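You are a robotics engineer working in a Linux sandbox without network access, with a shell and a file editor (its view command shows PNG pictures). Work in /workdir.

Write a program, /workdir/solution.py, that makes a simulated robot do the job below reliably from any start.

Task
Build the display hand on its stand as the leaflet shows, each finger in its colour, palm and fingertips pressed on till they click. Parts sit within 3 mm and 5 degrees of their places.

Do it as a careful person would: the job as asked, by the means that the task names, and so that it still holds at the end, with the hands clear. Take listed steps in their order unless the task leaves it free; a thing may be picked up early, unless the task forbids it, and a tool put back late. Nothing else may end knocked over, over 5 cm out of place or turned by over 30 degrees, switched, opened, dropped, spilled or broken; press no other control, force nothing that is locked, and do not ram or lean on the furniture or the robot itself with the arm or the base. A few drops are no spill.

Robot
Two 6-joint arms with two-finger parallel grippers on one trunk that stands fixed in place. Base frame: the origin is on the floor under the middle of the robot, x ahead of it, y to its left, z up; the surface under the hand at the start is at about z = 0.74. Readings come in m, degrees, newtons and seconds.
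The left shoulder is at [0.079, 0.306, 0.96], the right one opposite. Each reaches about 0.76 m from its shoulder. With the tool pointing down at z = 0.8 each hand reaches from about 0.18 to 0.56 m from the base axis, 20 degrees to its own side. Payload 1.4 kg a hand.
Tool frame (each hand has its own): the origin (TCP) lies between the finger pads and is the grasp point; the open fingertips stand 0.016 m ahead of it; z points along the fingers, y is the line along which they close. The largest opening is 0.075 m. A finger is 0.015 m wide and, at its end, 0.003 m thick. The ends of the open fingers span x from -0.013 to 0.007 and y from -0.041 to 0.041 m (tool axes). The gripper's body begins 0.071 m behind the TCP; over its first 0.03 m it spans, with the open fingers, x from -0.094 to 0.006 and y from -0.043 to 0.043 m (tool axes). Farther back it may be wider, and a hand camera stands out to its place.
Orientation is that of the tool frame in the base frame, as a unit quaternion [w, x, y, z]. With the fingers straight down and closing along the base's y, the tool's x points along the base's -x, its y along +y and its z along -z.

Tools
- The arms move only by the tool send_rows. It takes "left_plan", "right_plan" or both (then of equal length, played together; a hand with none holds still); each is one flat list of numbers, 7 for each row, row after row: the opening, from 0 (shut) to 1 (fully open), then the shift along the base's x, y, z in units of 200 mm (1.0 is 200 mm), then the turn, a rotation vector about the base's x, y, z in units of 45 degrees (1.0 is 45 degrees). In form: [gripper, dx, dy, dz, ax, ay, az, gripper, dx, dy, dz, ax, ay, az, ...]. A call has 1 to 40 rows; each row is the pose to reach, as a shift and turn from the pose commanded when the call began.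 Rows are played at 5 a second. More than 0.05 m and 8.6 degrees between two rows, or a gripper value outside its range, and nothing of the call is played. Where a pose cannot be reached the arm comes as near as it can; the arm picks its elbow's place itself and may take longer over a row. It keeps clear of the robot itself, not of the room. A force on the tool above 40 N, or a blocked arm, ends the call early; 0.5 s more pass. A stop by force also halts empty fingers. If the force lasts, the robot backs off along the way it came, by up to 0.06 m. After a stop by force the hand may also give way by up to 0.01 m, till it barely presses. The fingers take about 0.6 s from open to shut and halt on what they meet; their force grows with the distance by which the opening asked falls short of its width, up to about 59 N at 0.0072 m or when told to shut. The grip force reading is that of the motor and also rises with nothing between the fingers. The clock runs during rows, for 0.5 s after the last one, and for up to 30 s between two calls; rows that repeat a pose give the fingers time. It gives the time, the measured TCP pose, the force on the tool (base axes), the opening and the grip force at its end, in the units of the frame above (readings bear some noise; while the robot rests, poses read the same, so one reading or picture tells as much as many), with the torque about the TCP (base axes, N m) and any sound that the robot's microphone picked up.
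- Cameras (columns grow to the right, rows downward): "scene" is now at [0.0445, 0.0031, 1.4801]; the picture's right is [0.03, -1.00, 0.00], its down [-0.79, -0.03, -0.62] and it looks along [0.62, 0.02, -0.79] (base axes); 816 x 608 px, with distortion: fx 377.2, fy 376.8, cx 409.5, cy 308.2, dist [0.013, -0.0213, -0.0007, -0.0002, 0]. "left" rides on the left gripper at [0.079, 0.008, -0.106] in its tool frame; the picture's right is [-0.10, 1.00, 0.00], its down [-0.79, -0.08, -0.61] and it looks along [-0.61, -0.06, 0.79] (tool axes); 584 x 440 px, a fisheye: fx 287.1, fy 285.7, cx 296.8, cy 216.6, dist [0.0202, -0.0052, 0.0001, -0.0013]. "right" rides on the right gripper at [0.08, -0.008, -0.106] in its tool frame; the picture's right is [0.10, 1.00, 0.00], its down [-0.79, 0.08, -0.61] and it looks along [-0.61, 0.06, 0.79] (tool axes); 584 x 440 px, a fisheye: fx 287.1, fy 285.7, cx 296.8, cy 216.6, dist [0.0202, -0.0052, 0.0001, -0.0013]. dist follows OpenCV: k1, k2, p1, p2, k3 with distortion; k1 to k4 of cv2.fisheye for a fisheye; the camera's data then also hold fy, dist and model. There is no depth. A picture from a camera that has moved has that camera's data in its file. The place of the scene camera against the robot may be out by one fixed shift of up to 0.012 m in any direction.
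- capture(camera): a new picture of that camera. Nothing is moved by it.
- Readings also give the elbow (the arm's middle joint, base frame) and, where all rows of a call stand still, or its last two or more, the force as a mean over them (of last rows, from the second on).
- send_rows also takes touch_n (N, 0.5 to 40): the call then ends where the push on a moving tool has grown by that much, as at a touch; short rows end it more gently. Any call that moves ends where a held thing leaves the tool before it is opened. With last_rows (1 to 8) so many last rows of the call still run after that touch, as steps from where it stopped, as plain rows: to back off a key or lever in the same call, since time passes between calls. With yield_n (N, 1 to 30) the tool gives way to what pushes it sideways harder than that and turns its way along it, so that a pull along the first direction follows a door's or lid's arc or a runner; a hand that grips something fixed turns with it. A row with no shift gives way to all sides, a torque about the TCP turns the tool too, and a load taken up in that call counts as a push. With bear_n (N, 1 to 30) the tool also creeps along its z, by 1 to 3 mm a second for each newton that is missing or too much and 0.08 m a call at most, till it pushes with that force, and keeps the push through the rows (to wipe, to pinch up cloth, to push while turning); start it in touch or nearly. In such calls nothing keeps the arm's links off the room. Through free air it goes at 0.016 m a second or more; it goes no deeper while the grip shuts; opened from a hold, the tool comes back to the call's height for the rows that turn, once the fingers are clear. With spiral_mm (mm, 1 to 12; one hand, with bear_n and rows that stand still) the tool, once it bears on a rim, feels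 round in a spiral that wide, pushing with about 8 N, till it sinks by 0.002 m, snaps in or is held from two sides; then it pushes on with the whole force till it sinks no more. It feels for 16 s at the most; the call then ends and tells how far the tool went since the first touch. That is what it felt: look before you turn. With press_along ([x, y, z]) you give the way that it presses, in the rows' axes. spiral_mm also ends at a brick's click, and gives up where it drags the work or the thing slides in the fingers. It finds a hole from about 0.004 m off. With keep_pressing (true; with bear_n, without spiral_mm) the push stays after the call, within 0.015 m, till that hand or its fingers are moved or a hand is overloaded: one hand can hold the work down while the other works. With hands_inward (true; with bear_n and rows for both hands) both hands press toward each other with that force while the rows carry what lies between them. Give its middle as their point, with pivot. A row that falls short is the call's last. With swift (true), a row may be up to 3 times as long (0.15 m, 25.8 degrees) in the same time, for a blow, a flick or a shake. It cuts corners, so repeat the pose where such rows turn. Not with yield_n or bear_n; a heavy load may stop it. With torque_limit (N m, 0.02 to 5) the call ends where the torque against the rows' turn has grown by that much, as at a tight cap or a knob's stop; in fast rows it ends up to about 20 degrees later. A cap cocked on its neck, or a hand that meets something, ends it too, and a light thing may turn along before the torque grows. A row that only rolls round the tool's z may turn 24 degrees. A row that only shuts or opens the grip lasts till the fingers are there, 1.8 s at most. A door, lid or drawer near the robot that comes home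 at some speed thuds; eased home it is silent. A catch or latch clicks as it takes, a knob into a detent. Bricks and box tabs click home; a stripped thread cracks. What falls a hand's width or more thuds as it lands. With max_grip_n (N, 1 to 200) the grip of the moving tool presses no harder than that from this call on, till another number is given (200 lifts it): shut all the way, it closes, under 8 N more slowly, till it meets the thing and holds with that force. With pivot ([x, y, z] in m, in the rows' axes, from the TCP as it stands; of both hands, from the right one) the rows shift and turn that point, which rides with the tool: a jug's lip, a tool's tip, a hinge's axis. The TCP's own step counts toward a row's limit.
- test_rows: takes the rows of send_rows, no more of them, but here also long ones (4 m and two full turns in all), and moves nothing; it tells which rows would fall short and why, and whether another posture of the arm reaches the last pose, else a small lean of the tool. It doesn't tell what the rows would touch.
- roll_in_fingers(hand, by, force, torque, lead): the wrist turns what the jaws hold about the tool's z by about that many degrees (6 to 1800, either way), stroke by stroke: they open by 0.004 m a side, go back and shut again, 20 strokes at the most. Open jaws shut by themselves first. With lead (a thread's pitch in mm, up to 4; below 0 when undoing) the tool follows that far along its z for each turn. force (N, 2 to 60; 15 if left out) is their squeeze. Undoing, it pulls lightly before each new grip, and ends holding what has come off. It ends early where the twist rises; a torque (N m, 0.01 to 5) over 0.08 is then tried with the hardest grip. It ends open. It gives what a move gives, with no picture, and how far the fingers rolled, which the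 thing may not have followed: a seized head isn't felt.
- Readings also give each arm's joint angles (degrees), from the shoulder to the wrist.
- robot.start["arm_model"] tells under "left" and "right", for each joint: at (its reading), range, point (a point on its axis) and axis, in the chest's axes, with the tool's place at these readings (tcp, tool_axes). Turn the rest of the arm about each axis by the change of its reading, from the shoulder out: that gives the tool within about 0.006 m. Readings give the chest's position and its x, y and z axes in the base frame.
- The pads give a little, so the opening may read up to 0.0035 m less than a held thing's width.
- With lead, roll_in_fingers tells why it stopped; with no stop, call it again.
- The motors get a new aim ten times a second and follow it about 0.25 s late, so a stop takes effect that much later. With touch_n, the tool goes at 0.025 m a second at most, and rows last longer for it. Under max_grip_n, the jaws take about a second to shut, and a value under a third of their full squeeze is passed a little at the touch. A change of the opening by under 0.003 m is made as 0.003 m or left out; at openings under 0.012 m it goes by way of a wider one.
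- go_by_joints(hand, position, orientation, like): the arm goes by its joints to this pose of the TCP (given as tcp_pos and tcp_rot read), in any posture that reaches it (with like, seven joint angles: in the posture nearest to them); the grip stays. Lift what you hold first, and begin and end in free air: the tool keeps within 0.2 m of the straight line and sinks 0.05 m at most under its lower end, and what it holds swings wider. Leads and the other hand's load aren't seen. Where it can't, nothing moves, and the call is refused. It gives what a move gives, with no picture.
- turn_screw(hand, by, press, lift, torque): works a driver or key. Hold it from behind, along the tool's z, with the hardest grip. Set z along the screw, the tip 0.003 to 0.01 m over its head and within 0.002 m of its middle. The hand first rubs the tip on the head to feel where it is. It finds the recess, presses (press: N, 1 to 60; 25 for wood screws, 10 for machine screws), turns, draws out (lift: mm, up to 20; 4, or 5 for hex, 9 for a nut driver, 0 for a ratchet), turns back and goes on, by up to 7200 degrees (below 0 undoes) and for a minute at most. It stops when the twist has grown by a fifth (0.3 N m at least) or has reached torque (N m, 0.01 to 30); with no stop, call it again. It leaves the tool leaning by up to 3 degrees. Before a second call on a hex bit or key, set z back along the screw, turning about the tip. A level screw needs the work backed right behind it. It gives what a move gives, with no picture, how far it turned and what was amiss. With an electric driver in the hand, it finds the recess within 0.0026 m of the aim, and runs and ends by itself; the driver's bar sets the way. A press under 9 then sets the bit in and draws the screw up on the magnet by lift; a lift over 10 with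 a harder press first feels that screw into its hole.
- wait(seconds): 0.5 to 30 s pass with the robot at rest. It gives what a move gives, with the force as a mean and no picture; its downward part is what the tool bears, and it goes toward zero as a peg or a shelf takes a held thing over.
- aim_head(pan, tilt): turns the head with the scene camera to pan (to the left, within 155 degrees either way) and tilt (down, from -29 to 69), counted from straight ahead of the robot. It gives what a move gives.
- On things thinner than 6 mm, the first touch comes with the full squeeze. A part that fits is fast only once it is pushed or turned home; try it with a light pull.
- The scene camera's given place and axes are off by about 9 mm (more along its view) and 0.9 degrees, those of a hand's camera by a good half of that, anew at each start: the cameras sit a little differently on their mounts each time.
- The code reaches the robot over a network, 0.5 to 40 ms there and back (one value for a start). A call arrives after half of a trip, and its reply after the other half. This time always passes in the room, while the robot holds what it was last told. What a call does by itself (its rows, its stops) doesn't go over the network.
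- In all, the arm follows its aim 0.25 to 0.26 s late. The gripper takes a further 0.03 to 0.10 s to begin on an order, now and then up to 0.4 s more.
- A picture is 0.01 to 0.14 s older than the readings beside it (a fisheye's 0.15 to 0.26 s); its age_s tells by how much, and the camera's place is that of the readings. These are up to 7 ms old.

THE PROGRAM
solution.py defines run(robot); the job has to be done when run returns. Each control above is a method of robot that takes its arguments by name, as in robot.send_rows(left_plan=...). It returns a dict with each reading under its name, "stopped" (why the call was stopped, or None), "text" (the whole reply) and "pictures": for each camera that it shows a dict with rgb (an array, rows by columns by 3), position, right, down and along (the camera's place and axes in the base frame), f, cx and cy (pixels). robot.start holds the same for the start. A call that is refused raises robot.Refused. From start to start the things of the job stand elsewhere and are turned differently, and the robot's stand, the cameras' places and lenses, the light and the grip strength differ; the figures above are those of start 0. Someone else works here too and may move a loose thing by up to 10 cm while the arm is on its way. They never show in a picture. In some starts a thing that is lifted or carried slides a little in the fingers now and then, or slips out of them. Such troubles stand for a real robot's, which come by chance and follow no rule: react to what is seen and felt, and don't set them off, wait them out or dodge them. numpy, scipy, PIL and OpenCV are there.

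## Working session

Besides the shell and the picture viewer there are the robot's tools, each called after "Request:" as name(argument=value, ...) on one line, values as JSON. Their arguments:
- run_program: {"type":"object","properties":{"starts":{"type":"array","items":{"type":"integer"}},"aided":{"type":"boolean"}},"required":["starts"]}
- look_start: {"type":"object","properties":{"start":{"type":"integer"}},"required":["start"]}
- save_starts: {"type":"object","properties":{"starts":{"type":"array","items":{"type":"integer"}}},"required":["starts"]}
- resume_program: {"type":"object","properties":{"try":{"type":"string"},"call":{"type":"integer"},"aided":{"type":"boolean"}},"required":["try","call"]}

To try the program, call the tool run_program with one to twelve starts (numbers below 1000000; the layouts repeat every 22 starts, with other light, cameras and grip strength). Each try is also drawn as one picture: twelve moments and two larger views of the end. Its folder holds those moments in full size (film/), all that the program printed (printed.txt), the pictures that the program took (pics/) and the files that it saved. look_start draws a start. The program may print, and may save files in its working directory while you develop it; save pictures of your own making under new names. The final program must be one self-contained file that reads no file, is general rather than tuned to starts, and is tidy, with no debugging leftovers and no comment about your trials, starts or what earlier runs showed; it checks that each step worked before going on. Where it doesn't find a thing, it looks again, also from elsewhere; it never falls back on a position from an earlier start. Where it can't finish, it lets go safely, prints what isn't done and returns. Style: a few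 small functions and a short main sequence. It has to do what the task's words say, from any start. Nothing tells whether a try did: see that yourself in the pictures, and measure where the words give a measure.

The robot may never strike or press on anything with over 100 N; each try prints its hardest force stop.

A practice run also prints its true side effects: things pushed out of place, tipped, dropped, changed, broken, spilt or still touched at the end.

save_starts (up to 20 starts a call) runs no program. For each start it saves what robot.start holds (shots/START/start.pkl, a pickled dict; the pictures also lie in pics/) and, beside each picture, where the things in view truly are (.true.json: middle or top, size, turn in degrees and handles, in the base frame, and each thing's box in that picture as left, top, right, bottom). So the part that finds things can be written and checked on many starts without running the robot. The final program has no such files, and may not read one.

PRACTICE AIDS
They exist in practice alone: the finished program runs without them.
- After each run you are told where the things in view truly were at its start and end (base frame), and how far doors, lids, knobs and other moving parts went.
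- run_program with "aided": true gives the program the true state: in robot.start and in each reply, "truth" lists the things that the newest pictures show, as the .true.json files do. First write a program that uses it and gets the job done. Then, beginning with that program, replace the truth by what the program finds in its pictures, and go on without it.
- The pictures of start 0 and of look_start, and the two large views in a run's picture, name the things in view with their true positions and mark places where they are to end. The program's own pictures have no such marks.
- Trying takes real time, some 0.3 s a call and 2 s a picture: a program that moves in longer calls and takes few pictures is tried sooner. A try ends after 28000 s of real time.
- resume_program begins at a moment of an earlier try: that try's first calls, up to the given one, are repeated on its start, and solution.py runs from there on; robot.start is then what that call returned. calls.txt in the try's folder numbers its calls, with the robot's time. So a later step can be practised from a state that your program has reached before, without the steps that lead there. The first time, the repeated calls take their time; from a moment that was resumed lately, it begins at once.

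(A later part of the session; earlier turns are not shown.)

Request:
run_program(starts=[226,248], aided=true)

```text
start 226: the program ran to its end; ended at 817 s after 479 calls; force stops 0; side effects: none; picture: runs/057_start226/film.png
truly, at the start (base frame, m): hand stand middle [0.493, 0.051, 0.777], turned 136.0 degrees; cuff middle [0.448, 0.212, 0.752], turned 66.0 degrees; wrist ring middle [0.336, -0.036, 0.747], turned 174.0 degrees; long finger segment middle [0.3, -0.228, 0.757], turned 94.0 degrees; long finger segment middle [0.351, -0.114, 0.755], turned -161.0 degrees; short finger segment middle [0.399, 0.298, 0.749], turned 156.0 degrees; long finger segment middle [0.527, -0.313, 0.758], turned 173.0 degrees; short finger segment middle [0.384, 0.4, 0.751], turned 86.0 degrees; long finger segment middle [0.556, 0.346, 0.756], turned -24.0 degrees; short finger segment middle [0.613, -0.061, 0.749], turned -94.0 degrees; long finger segment middle [0.479, -0.116, 0.752], turned -136.0 degrees; short finger segment middle [0.278, 0.037, 0.747], turned -178.0 degrees; palm middle [0.555, -0.124, 0.809], turned -82.0 degrees; fingertip middle [0.335, 0.075, 0.749], turned -103.0 degrees; fingertip middle [0.453, -0.203, 0.749], turned -15.0 degrees; fingertip middle [0.342, 0.275, 0.749], turned 38.0 degrees
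truly, at the end (base frame, m): hand stand middle [0.493, 0.051, 0.777], turned 136.0 degrees; cuff middle [0.493, 0.051, 0.766], turned 159.0 degrees; wrist ring middle [0.492, 0.051, 0.785], turned -68.0 degrees; long finger segment middle [0.449, 0.094, 0.846], turned 140.0 degrees; long finger segment middle [0.468, 0.076, 0.878], turned -129.0 degrees; short finger segment middle [0.467, 0.076, 0.903], turned 114.0 degrees; long finger segment middle [0.484, 0.059, 0.881], turned -175.0 degrees; short finger segment middle [0.485, 0.06, 0.91], turned 25.0 degrees; long finger segment middle [0.502, 0.043, 0.879], turned -82.0 degrees; short finger segment middle [0.501, 0.043, 0.904], turned -22.0 degrees; long finger segment middle [0.518, 0.026, 0.875], turned -135.0 degrees; short finger segment middle [0.519, 0.026, 0.895], turned -149.0 degrees; palm middle [0.484, 0.06, 0.862], turned -44.0 degrees; fingertip middle [0.467, 0.076, 0.922], turned 141.0 degrees; fingertip middle [0.519, 0.026, 0.913], turned -93.0 degrees; fingertip middle [0.449, 0.094, 0.873], turned 135.0 degrees

start 248: the program ran to its end; ended at 830 s after 469 calls; force stops 0; side effects: none; picture: runs/057_start248/film.png
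truly, at the start (base frame, m): hand stand middle [0.493, 0.051, 0.777], turned 136.0 degrees; cuff middle [0.448, 0.212, 0.752], turned 66.0 degrees; wrist ring middle [0.336, -0.036, 0.747], turned 174.0 degrees; long finger segment middle [0.3, -0.228, 0.757], turned 94.0 degrees; long finger segment middle [0.351, -0.114, 0.755], turned -161.0 degrees; short finger segment middle [0.399, 0.298, 0.749], turned 156.0 degrees; long finger segment middle [0.527, -0.313, 0.758], turned 173.0 degrees; short finger segment middle [0.384, 0.4, 0.751], turned 86.0 degrees; long finger segment middle [0.556, 0.346, 0.756], turned -24.0 degrees; short finger segment middle [0.613, -0.061, 0.749], turned -94.0 degrees; long finger segment middle [0.479, -0.116, 0.752], turned -136.0 degrees; short finger segment middle [0.278, 0.037, 0.747], turned -178.0 degrees; palm middle [0.555, -0.124, 0.809], turned -82.0 degrees; fingertip middle [0.335, 0.075, 0.749], turned -103.0 degrees; fingertip middle [0.453, -0.203, 0.749], turned -15.0 degrees; fingertip middle [0.342, 0.275, 0.749], turned 38.0 degrees
truly, at the end (base frame, m): hand stand middle [0.493, 0.051, 0.777], turned 136.0 degrees; cuff middle [0.493, 0.051, 0.766], turned 159.0 degrees; wrist ring middle [0.493, 0.052, 0.785], turned -59.0 degrees; long finger segment middle [0.448, 0.094, 0.846], turned 144.0 degrees; long finger segment middle [0.467, 0.076, 0.878], turned -116.0 degrees; short finger segment middle [0.467, 0.076, 0.903], turned 111.0 degrees; long finger segment middle [0.484, 0.06, 0.881], turned -170.0 degrees; short finger segment middle [0.484, 0.059, 0.91], turned 22.0 degrees; long finger segment middle [0.501, 0.043, 0.879], turned -85.0 degrees; short finger segment middle [0.501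, 0.043, 0.904], turned -36.0 degrees; long finger segment middle [0.518, 0.026, 0.875], turned -137.0 degrees; short finger segment middle [0.519, 0.027, 0.895], turned -159.0 degrees; palm middle [0.484, 0.06, 0.862], turned -44.0 degrees; fingertip middle [0.467, 0.076, 0.922], turned 138.0 degrees; fingertip middle [0.519, 0.026, 0.914], turned -91.0 degrees; fingertip middle [0.449, 0.094, 0.874], turned 137.0 degrees
```

```bash
cd /workdir && cp final_v11.py solution.py && cat src/*.py | cmp - solution.py && python3 -m py_compile solution.py && echo OK && wc -l solution.py && grep -n "print(\|open(\|truth\|imwrite\|\.save" solution.py; grep -n "#" solution.py | head -80
```

```text
OK
1767 solution.py
1607:                print(f"The {thing.name} sticks on its pin and may not be home.")
1648:                print(f"The {part.name} went onto its pin but doesn't show in the pictures.")
1765:        print(f"Stopped: {trouble}. Not fitted: {', '.join(seat.part for seat in builder.empty(sum(steps, [])))}.")
23:# ---------------------------------------------------------------- geometry
67:# ---------------------------------------------------------------- arm kinematics
119:# ---------------------------------------------------------------- shapes
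166:# finger colour: (pin's x on the palm, height of its foot, lengths of its segments), in mm
184:# One finger's outline as its camera sees it: (x, distance from the pad's face, z) in the tool's axes, in mm.
197:# ---------------------------------------------------------------- pictures
201:# colour: (range of hue, least saturation, how far outside the true outline its edge shows in px)
339:# ---------------------------------------------------------------- the filter
837:# ---------------------------------------------------------------- clearance
892:# ---------------------------------------------------------------- moving
943:        aims += aims[-1:] * rest * (6 if aims[-1][2] < 55 * DEG else 1)  # a stretched arm is slow to settle
952:            if halted:  # the robot now aims at where it stood under load, before it sprang back
1121:# ---------------------------------------------------------------- planning
1265:                    cost += bool(place.push) * (max(40 - min(low[2], high[2]) / DEG, 0) / 5) ** 2  # a straight elbow aims poorly
1323:# ---------------------------------------------------------------- the job
1325:# Poses for the right hand from which its camera surveys the table: x, y, z, yaw, lean.
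1327:# Where a part is tried, in mm from its pin, till it goes on.
1329:# Rounds of pushes, in newtons, for the parts that have to click.
1512:        for _ in range(2):  # what shows in the first pass corrects the camera for the second
```

```bash
cd /workdir && sed -n 1,420p solution.py
```

```text
"""Builds the display hand on its stand: cuff, wrist ring, palm, long and short segments, fingertips.

One Kalman filter holds the poses of all parts together with the errors of both arms and their
cameras, and is fed with the parts' outlines in every picture. Grips are chosen by inverse
kinematics and a clearance model; a part that can't go straight to its place is set down in between.
"""
import itertools
from contextlib import suppress
from functools import partial
from typing import NamedTuple

import cv2
import numpy as np
from scipy.spatial import ConvexHull, cKDTree
from scipy.spatial.transform import Rotation

MM, DEG = 0.001, np.pi / 180
TABLE = 0.74
UP = np.array([0, 0, 1.0])
SIDE = {"left": 1, "right": -1}


# ---------------------------------------------------------------- geometry

def unit(v):
    return v / np.linalg.norm(v, axis=-1, keepdims=True)


def turn(x=0.0, y=0.0, z=0.0):
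    """The rotation matrix of a rotation vector."""
    return cv2.Rodrigues(np.array([x, y, z], float))[0]


def frame(p=(0, 0, 0), R=np.eye(3)):
    T = np.eye(4)
    T[:3, :3], T[:3, 3] = R, p
    return T


def inverse(T):
    return frame(-T[:3, :3].T @ T[:3, 3], T[:3, :3].T)


def apply(T, points):
    return np.asarray(points) @ T[:3, :3].T + T[:3, 3]


def rotvec(R):
    return Rotation.from_matrix(R[:3, :3]).as_rotvec()


def adjoint(T):
    A = np.zeros((6, 6))
    A[:3, :3] = A[3:, 3:] = T[:3, :3]
    A[:3, 3:] = np.cross(T[:3, 3], T[:3, :3].T).T
    return A


def heading(v):
    return np.arctan2(v[1], v[0])


def wrap(angle, period=2 * np.pi):
    return (angle + period / 2) % period - period / 2


# ---------------------------------------------------------------- arm kinematics

UPPER_ARM, FOREARM, WRIST = 0.264, np.array([-0.06, 0, 0.245]), 0.0739
WRIST_TO_TCP = np.array([0.044, 0, 0.1663])
LOWEST, HIGHEST = np.radians([-140, -88, 14, -88, -88, -118]), np.radians([140, 118, 175, 88, 88, 118])


def shoulder(hand):
    return np.array([0.06, 0.3 * SIDE[hand], 0.96])


def tool_axes(yaw, lean):
    """Fingers down and closing level, leaning toward the direction yaw."""
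    return turn(z=yaw) @ turn(y=np.pi - lean)


def forward(hand, q):
    """The tool's frame, and a point and an axis for each joint."""
    R = turn(z=q[0])
    points, across = [shoulder(hand), shoulder(hand) + 0.02 * R[:, 0]], R[:, 1]
    for angle, link in zip(q[1:4], (UPPER_ARM * UP, FOREARM, WRIST * UP)):
        R = R @ turn(y=angle)
        points.append(points[-1] + R @ link)
    swing, R = R[:, 0], R @ turn(x=q[4]) @ turn(z=q[5])
    return (frame(points[-1] + R @ WRIST_TO_TCP, R), np.array(points + points[-1:]),
            np.array([UP, across, across, across, swing, R[:, 2]]))


def joints_for(hand, T):
    """The joint angles that give a tool frame; None beyond the arm's length."""
    w = apply(T, -WRIST_TO_TCP) - shoulder(hand)
    M = turn(z=-heading(w)) @ T[:3, :3]
    pitch = np.arctan2(M[0, 2], M[2, 2]) % (2 * np.pi)
    r, z = np.hypot(w[0], w[1]) - 0.02 - WRIST * np.sin(pitch), w[2] - WRIST * np.cos(pitch)
    fore = np.linalg.norm(FOREARM)
    cosine = (r * r + z * z - UPPER_ARM ** 2 - fore ** 2) / (2 * UPPER_ARM * fore)
    if abs(cosine) > 1:
        return None
    bend = np.arccos(cosine)
    lift = np.arctan2(r, z) - np.arctan2(fore * np.sin(bend), UPPER_ARM + fore * cosine)
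    elbow = bend + np.arctan2(-FOREARM[0], FOREARM[2])
    return np.array([heading(w), lift, elbow, pitch - lift - elbow, -np.arcsin(M[1, 2]), np.arctan2(M[1, 0], M[1, 1])])


def gravity_torque(hand, q):
    T, points, axes = forward(hand, q)
    masses = np.array([0, 1.47, 0.98, 0.47, 0.40, 0.85])
    centres = np.vstack([(points[:-1] + points[1:]) / 2, apply(T, [-0.03, 0, -0.097])])
    moments = np.cumsum((masses[:, None] * centres)[::-1], 0)[::-1] - np.cumsum(masses[::-1])[::-1, None] * points
    return (np.cross(moments, -9.81 * UP) * axes).sum(1)


# ---------------------------------------------------------------- shapes

class Solid:
    """A convex piece, given by its corners in mm. The outline of a shiny one isn't measured."""

    def __init__(self, corners, shiny=False):
        self.corners, self.shiny = np.asarray(corners, float) * MM, shiny
        self.planes = np.unique(ConvexHull(self.corners).equations.round(6), axis=0)
        self.middle = (self.corners.min(0) + self.corners.max(0)) / 2
        self.reach = np.linalg.norm(self.corners - self.middle, axis=1).max()

    def distances(self, points):
        return points @ self.planes[:, :3].T + self.planes[:, 3]

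    def skin(self, step=4 * MM):
        """Points spread over the surface."""
        axes = [np.linspace(a, b, int((b - a) / step) + 2) for a, b in zip(self.corners.min(0), self.corners.max(0))]
        grid = np.stack(np.meshgrid(*axes), -1).reshape(-1, 3)
        d = self.distances(grid)
        return (grid - self.planes[d.argmax(1), :3] * d.max(1)[:, None])[abs(d.max(1)) < step / 2]

    def entered_at(self, origin, rays):
        """How far along each ray the solid begins; infinite for a miss."""
        rate = rays @ self.planes[:, :3].T + 1e-12
        t = -self.distances(origin) / rate
        near, far = np.where(rate < 0, t, 0).max(1), np.where(rate > 0, t, np.inf).min(1)
        return np.where(near < far, near, np.inf)


def lathe(profile, x=0, sides=32, shiny=False):
    angles = np.arange(sides) * 2 * np.pi / sides
    return Solid([(x + r * np.cos(a), r * np.sin(a), z) for r, z in profile for a in angles], shiny)


def bead(diameter, height, chamfer):
    r = diameter / 2
    return lathe([(r - chamfer, 0), (r, chamfer), (r, height - chamfer), (r - chamfer, height)])


def slab(outline, thickness, shiny=False):
    return Solid([(x, y, z) for x, z in outline for y in (-thickness / 2, thickness / 2)], shiny)


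def box(xs, ys, zs, shiny=False):
    return Solid(list(itertools.product(xs, ys, zs)), shiny)


# finger colour: (pin's x on the palm, height of its foot, lengths of its segments), in mm
DIGITS = {"orange": (-62, 35, (34,)), "red": (-36, 69, (31, 18)), "yellow": (-12, 69, (36, 22)),
          "green": (12, 69, (32, 19)), "purple": (36, 69, (25, 15))}
PIN_RADIUS, PIN_STUB = 3, 11
PLATE, CUFF_HEIGHT, RING_HEIGHT, TENON_TOP = 14, 24, 14, 74
PLATE_CORNERS = [(sx * (75 - i), sy * (50 - j), z) for sx in (1, -1) for sy in (1, -1)
                 for z, i, j in ((0, 2, 2), (2, 2, 0), (2, 0, 2), (12, 2, 0), (12, 0, 2), (PLATE, 2, 2))]
STAND_SHAPE = [Solid(PLATE_CORNERS), lathe([(9, PLATE), (9, 52)], sides=12, shiny=True),
               box((-7.5, 7.5), (-4, 4), (52, TENON_TOP), shiny=True)]
CUFF_SHAPE = [lathe([(26.8, 0), (27.05, 2.4), (27.05, 10.5), (25, 17.8), (22.9, 23.3), (21, CUFF_HEIGHT)])]
RING_SHAPE = [bead(38.05, RING_HEIGHT, 2.9)]
TIP_SHAPE = [lathe([(8.45, 0), (8.87, 0.45), (8.87, 12.3), (8, 16), (6.05, 19), (3.05, 21)])]
PALM_WEIGHT = 1.1
PALM_SHAPE = [slab([(-27.3, 0), (27.3, 0), (46.7, 26.7), (46.7, 69), (-46.7, 69), (-46.7, 26.7)], 24.3),
              slab([(-27.3, 0), (0, 0), (0, 34.9), (-71.7, 34.9), (-71.7, 25.7)], 24.3)]
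PALM_SHAPE += [lathe([(PIN_RADIUS, foot), (PIN_RADIUS, foot + sum(lengths) + PIN_STUB)], x, 8, shiny=True)
               for x, foot, lengths in DIGITS.values()]

# One finger's outline as its camera sees it: (x, distance from the pad's face, z) in the tool's axes, in mm.
FINGER = np.array([(6.5, 23.2, -52.1), (6.1, 21.3, -45.9), (6.1, 13.9, -28), (6.1, 7.6, -13), (5.5, 5.6, 0), (5.9, 2.6, 15.3),
                   (4.6, 0, 16), (-6, 0, 16), (-19.3, 0, 1), (-28.8, 0, -14), (-38.9, 0, -29)])
FINGER_PIECES = [[(x, y, z) for z, back, thick in levels for x in (6, back) for y in (0, thick)]
                 for levels in ([(16, -6, 2.8), (1, -19.3, 5.5), (-13, -28.3, 7.6)], [(-13, -28.3, 7.6), (-45, -55, 21.3)],
                                [(-45, -55, 21.3), (-71, -94, 24)])]
FINGER_SOLIDS = {side: [Solid(np.multiply(piece, (1, side, 1))) for piece in FINGER_PIECES] for side in (1, -1)}
GRIPPER_SOLIDS = [box((-96, 8), (-52, 52), (-112, -55)), box((68, 104), (-24, 24), (-135, -97)),
                  box((0, 80), (-18, 18), (-135, -105)), lathe([(36, -205), (36, -110)], -44, 8)]
LINK_SOLIDS = [lathe([(radius, -50), (radius, length + 50)], sides=8, shiny=True) for radius, length in ((65, 264), (75, 252), (55, 74))]
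OPEN = 0.075


# ---------------------------------------------------------------- pictures

WOOD = np.array([215.0, 160, 115])
GAMMA = 1.4
# colour: (range of hue, least saturation, how far outside the true outline its edge shows in px)
COLOURS = {"red": ((-12, 15), 0.68, 0), "orange": ((15, 30), 0.74, 0), "yellow": ((30, 52), 0.72, 0),
           "green": ((75, 135), 0.45, 0), "teal": ((155, 187), 0.45, -0.2), "blue": ((190, 222), 0.45, -0.22),
           "purple": ((255, 335), 0.38, 0), "white": (None, None, -0.1), "dark": (None, None, -0.15)}


def white_balance(rgb):
    """The gains that give the table's wood its standard colour."""
    pixels = rgb[::3, ::3].reshape(-1, 3) + 1.0
    r, g, b = pixels.T
    wood = (r > 90) & (r > 1.08 * g) & (g > 1.02 * b) & (r < 1.9 * g) & (r < 3.2 * b) & (r > 1.3 * b) & (r < 254)
    return (WOOD / np.median(pixels[wood], 0) if wood.sum() > 500 else np.ones(3)).astype(np.float32)


def sample(image, uv):
    uv = uv.astype(np.float32)
    return cv2.remap(image, uv[..., 0], uv[..., 1], cv2.INTER_LINEAR, borderMode=cv2.BORDER_REPLICATE)


class Picture:
    """One picture with its lens. Points are given in the camera's axes."""

    def __init__(self, shot, gain):
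        self.fisheye, self.k = shot["model"] == "fisheye", np.array(shot["dist"], float)
        self.focal, self.centre = np.array([shot["f"], shot["fy"]]), np.array([shot["cx"], shot["cy"]])
        self.size = np.array(shot["rgb"].shape[1::-1])
        self.rgb = shot["rgb"] * gain / np.float32(255)
        self.linear = self.rgb ** np.float32(GAMMA)
        self.hsv = cv2.split(cv2.cvtColor(cv2.GaussianBlur(self.rgb, (0, 0), 0.7), cv2.COLOR_RGB2HSV))
        self.masks = {}

    def pixels(self, X):
        k = self.k
        if self.fisheye:
            r = np.hypot(X[..., 0], X[..., 1]) + 1e-12
            angle = np.arctan2(r, X[..., 2])
            a = np.minimum(angle ** 2, 1.8)
            scale = angle * (1 + a * (k[0] + a * (k[1] + a * (k[2] + a * k[3])))) / r
            return X[..., :2] * scale[..., None] * self.focal + self.centre
        m = X[..., :2] / X[..., 2:]
        a = np.minimum((m * m).sum(-1, keepdims=True), 2.2)
        skew = 2 * m * (m @ k[[3, 2]])[..., None] + a * k[[3, 2]]
        return (m * (1 + a * (k[0] + a * (k[1] + a * k[4]))) + skew) * self.focal + self.centre

    def rays(self, uv):
        m = (uv - self.centre) / self.focal
        for _ in range(5):
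            r = np.linalg.norm(m, axis=-1, keepdims=True) + 1e-12
            ray = np.concatenate([m / r * np.sin(r), np.cos(r)] if self.fisheye else [m, np.ones_like(r)], -1)
            m = m + (uv - self.pixels(ray)) / self.focal
        return unit(ray)

    def slopes(self, X, normals):
        """How far the pixels of X move along their normals for each twist of the thing."""
        moved = self.pixels(X + 1e-5 * np.eye(3)[:, None]) - self.pixels(X)
        g = (moved * normals).sum(-1).T / 1e-5
        return np.hstack([g, np.cross(X, g)])

    def shows(self, uv):
        inside = ((uv > 5) & (uv < self.size - 6)).all(-1)
        return inside & (np.linalg.norm(uv - self.centre, axis=-1) < (290 if self.fisheye else np.inf))

    def mask(self, colour, lax=False):
        """Where a colour shows; if lax, also where it may show in shade or sheen."""
        if (colour, lax) not in self.masks:
            hue, saturation, value = self.hsv
            if colour == "dark":
                mask = (value < 0.45) & (saturation * value < 0.16)
            elif colour == "white":
                mask = (value > 0.42 - 0.12 * lax) * np.clip((0.42 - saturation) / 0.14, 0, 1)
            elif colour == "wood":
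                mask = (hue > 12) & (hue < 42) & (saturation > 0.25) & (saturation < 0.72) & (value > 0.35)
            else:
                (low, high), least, _ = COLOURS[colour]
                wider, paler, darkest = (6, 0.05, 0.12) if high < 60 else (25, 0.25, 0.06)
                mask = (hue - low + wider * lax) % 360 < high - low + 2 * wider * lax
                mask = mask & (saturation > least - paler * lax) & (value > darkest) | (value < 0.08) & (lax and colour == "blue")
            self.masks[colour, lax] = mask.astype(np.float32)
        return self.masks[colour, lax]

    def blobs(self, colour):
        """The middle and the area of each patch of a colour."""
        mask = cv2.morphologyEx(self.mask(colour), cv2.MORPH_CLOSE, np.ones((3, 3)))
        outlines = cv2.findContours(mask.astype(np.uint8), cv2.RETR_LIST, cv2.CHAIN_APPROX_NONE)[0]
        moments = [cv2.moments(o) for o in outlines if cv2.contourArea(o, True) < -10]
        return [(np.array([m["m10"], m["m01"]]) / m["m00"], m["m00"]) for m in moments]

    def outline(self, corners):
        """Points along the outline of a convex piece, their pixels and their outward normals."""
        ahead = unit(corners.mean(0))
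        depth = corners @ ahead
        if depth.min() < 0.005 or ahead[2] < 0.3:
            return np.zeros((0, 3)), np.zeros((0, 2)), np.zeros((0, 2))
        right = unit(np.array([ahead[2], 0, -ahead[0]]))
        flat = corners @ np.array([right, np.cross(ahead, right)]).T / depth[:, None] * self.focal[0]
        start = cv2.convexHull(flat.astype(np.float32), returnPoints=False)[:, 0]
        end = np.roll(start, -1)
        run = np.r_[0, np.cumsum(np.linalg.norm(flat[end] - flat[start], axis=1) + 1e-9)]
        count = int(np.clip(run[-1] / 2.5, 20, 200))
        at = np.interp((np.arange(count) + 0.5) / count * run[-1], run, np.arange(len(run)))
        first, last = corners[start[at.astype(int)]], corners[end[at.astype(int)]]
        return self.along(first + (last - first) * (at % 1)[:, None], last - first)

    def along(self, X, tangents):
        uv = self.pixels(X)
        return X, uv, unit(self.pixels(X + 1e-4 * unit(tangents)) - uv)[:, ::-1] * (1, -1)

    def match(self, colour, uv, normals, reach):
        """The shift at which an outline best holds a colour and has none of it outside, and how well."""
        step = max(1, reach / 14)
        shifts = np.mgrid[-reach:reach + 0.1:step, -reach:reach + 0.1:step].reshape(2, -1).T
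        band = np.clip(np.ptp(uv, axis=0).max() / 12, 1.5, 3 + step) * normals
        at, masks = uv + shifts[:, None], (self.mask(colour), self.mask(colour, lax=True))
        scores = np.maximum(*((sample(mask, at - band) - sample(mask, at + band)).mean(1) for mask in masks))
        near = scores >= scores.max() - 0.03
        near &= np.linalg.norm(shifts - shifts[scores.argmax()], axis=1) <= 3 * step
        return scores.max(), shifts[near].mean(0)

    def edges(self, colour, uv, normals, reach):
        """How far out along each normal the edge of a colour lies; nan where there is none."""
        t = np.arange(-reach - 2, reach + 2.01, 0.5)
        line = uv[:, None] + normals[:, None] * t[:, None]
        profile, member = sample(self.linear, line), sample(self.mask(colour), line)
        inner = (profile * member[..., None]).sum((0, 1)) / (member.sum() + 1e-9)
        outer = profile[:, -2:].mean(1)
        contrast = unit(inner + 1e-9) * (colour != "dark") - outer / np.sqrt((outer ** 2).sum(1, keepdims=True) + 0.01)
        level = (profile * unit(contrast + 1e-9)[:, None]).sum(2)
        fall = cv2.filter2D(level, -1, np.array([[1, 2, 2, 0, -2, -2, -1]]) / 5)[:, 3:-3]
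        crests = fall[:, 1:-1] * (fall[:, 1:-1] >= np.maximum(fall[:, :-2], fall[:, 2:]))
        k = (crests * (1 - 0.4 * (t[4:-4] / (reach + 0.5)) ** 2)).argmax(1) + 1
        rows = np.arange(len(k))
        before, peak, after = fall[rows, k - 1], fall[rows, k], fall[rows, k + 1]
        offset = t[k + 3] + np.clip((before - after) / np.minimum(before - 2 * peak + after, -1e-9) / 4, -0.5, 0.5)
        held = sample(self.mask(colour, lax=True), uv[:, None] + normals[:, None] * (offset[:, None] - (2, 3))[..., None]).max(1)
        sound = (crests[rows, k - 1] > 0.02) & (held > 0.4)
        return np.where(sound, offset - COLOURS[colour][2], np.nan)


# ---------------------------------------------------------------- the filter

class Belief:
    """Mean and covariance of the small corrections to all poses and to the arms' models."""

    def __init__(self):
        self.x, self.P = np.zeros(0), np.zeros((0, 0))

    def block(self, spread):
        first = len(self.x)
        self.x, self.P = np.pad(self.x, (0, len(spread))), np.pad(self.P, (0, len(spread)))
        self.fade(slice(first, len(self.x)), 0, spread)
        return slice(first, len(self.x))

    def state(self):
        return self.x.copy(), self.P.copy()

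    def fade(self, block, keep, spread):
        """Keeps a share of what is known of a block and adds noise to it."""
        self.x[block] *= keep
        self.P[block] *= keep
        self.P[:, block] *= keep
        self.P[block, block] += np.diag(np.square(spread))

    def fuse(self, prior, H, b):
        """One Gauss-Newton step from a prior, with evidence H, b linearised at the present mean."""
        x, P = prior
        used = np.flatnonzero(np.diag(H))
        H = H[np.ix_(used, used)]
        gain = np.linalg.solve(np.eye(len(used)) + H @ P[np.ix_(used, used)], H @ P[used])
        P = P - P[:, used] @ gain
        self.P = (P + P.T) / 2
        self.x = x + self.P[:, used] @ (b[used] + H @ (self.x - x)[used])


class Node:
    """A frame that rides on a parent, or on the room; the filter corrects it about a pivot."""

    def __init__(self, belief):
        self.belief, self.block = belief, belief.block(np.zeros(6))
        self.parent, self.pivot, self.rest = None, np.eye(4), np.eye(4)

    def put(self, parent, T, spread, pivot=None):
        """Sets the frame anew in its parent's axes; spread is in mm and degrees."""
        self.parent, self.pivot = parent, frame(T[:3, 3] if pivot is None else pivot)
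        self.rest = inverse(self.pivot) @ T
        self.loosen(spread, keep=0)

    def loosen(self, spread, keep=1):
        self.belief.fade(self.block, keep, np.multiply(spread, [MM] * 3 + [DEG] * 3))

    def local(self):
        x = self.belief.x[self.block]
        return self.pivot @ frame(x[:3], turn(*x[3:])) @ self.rest

    def pose(self):
        return self.parent.pose() @ self.local() if self.parent else self.local()

    def twists(self):
        """The frame's twist in the room for each of the filter's corrections."""
        J = self.parent.twists() if self.parent else np.zeros((6, len(self.belief.x)))
        pivot = self.pivot @ frame(self.belief.x[self.block][:3])
        J[:, self.block] = adjoint(self.parent.pose() @ pivot if self.parent else pivot)
        return J


class ArmModel:
    """Where a tool truly is: its readings corrected for the base, joint offsets, flex, play and a passing rest."""
    FLEX = np.radians([0, 0.04, 0.02, 0.5, 0.7, 0])
    REST = np.radians([0.08, 0.06, 0.06, 0.12, 0.12, 0.15])

    def __init__(self, belief, hand, q):
        self.belief, self.hand, self.q, self.sides = belief, hand, q, np.zeros(6)
        self.base = belief.block([10 * MM] * 3 + [1 * DEG] * 2)
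        self.errors = belief.block(np.r_[[2 * DEG] * 6, np.radians([0, 0.08, 0.1, 0.3, 0.5, 0.5]), [0.15 * DEG] * 6, self.REST])
        self.moved_to(q)

    def moved_to(self, q):
        keep = 0.9 * np.exp(-np.linalg.norm(q - self.q) / 0.4)
        self.belief.fade(slice(self.errors.stop - 6, self.errors.stop), keep, self.REST * np.sqrt(1 - keep ** 2))
        self.q, self.torque, self.sides = q, gravity_torque(self.hand, q), self.sides_at(q)
```

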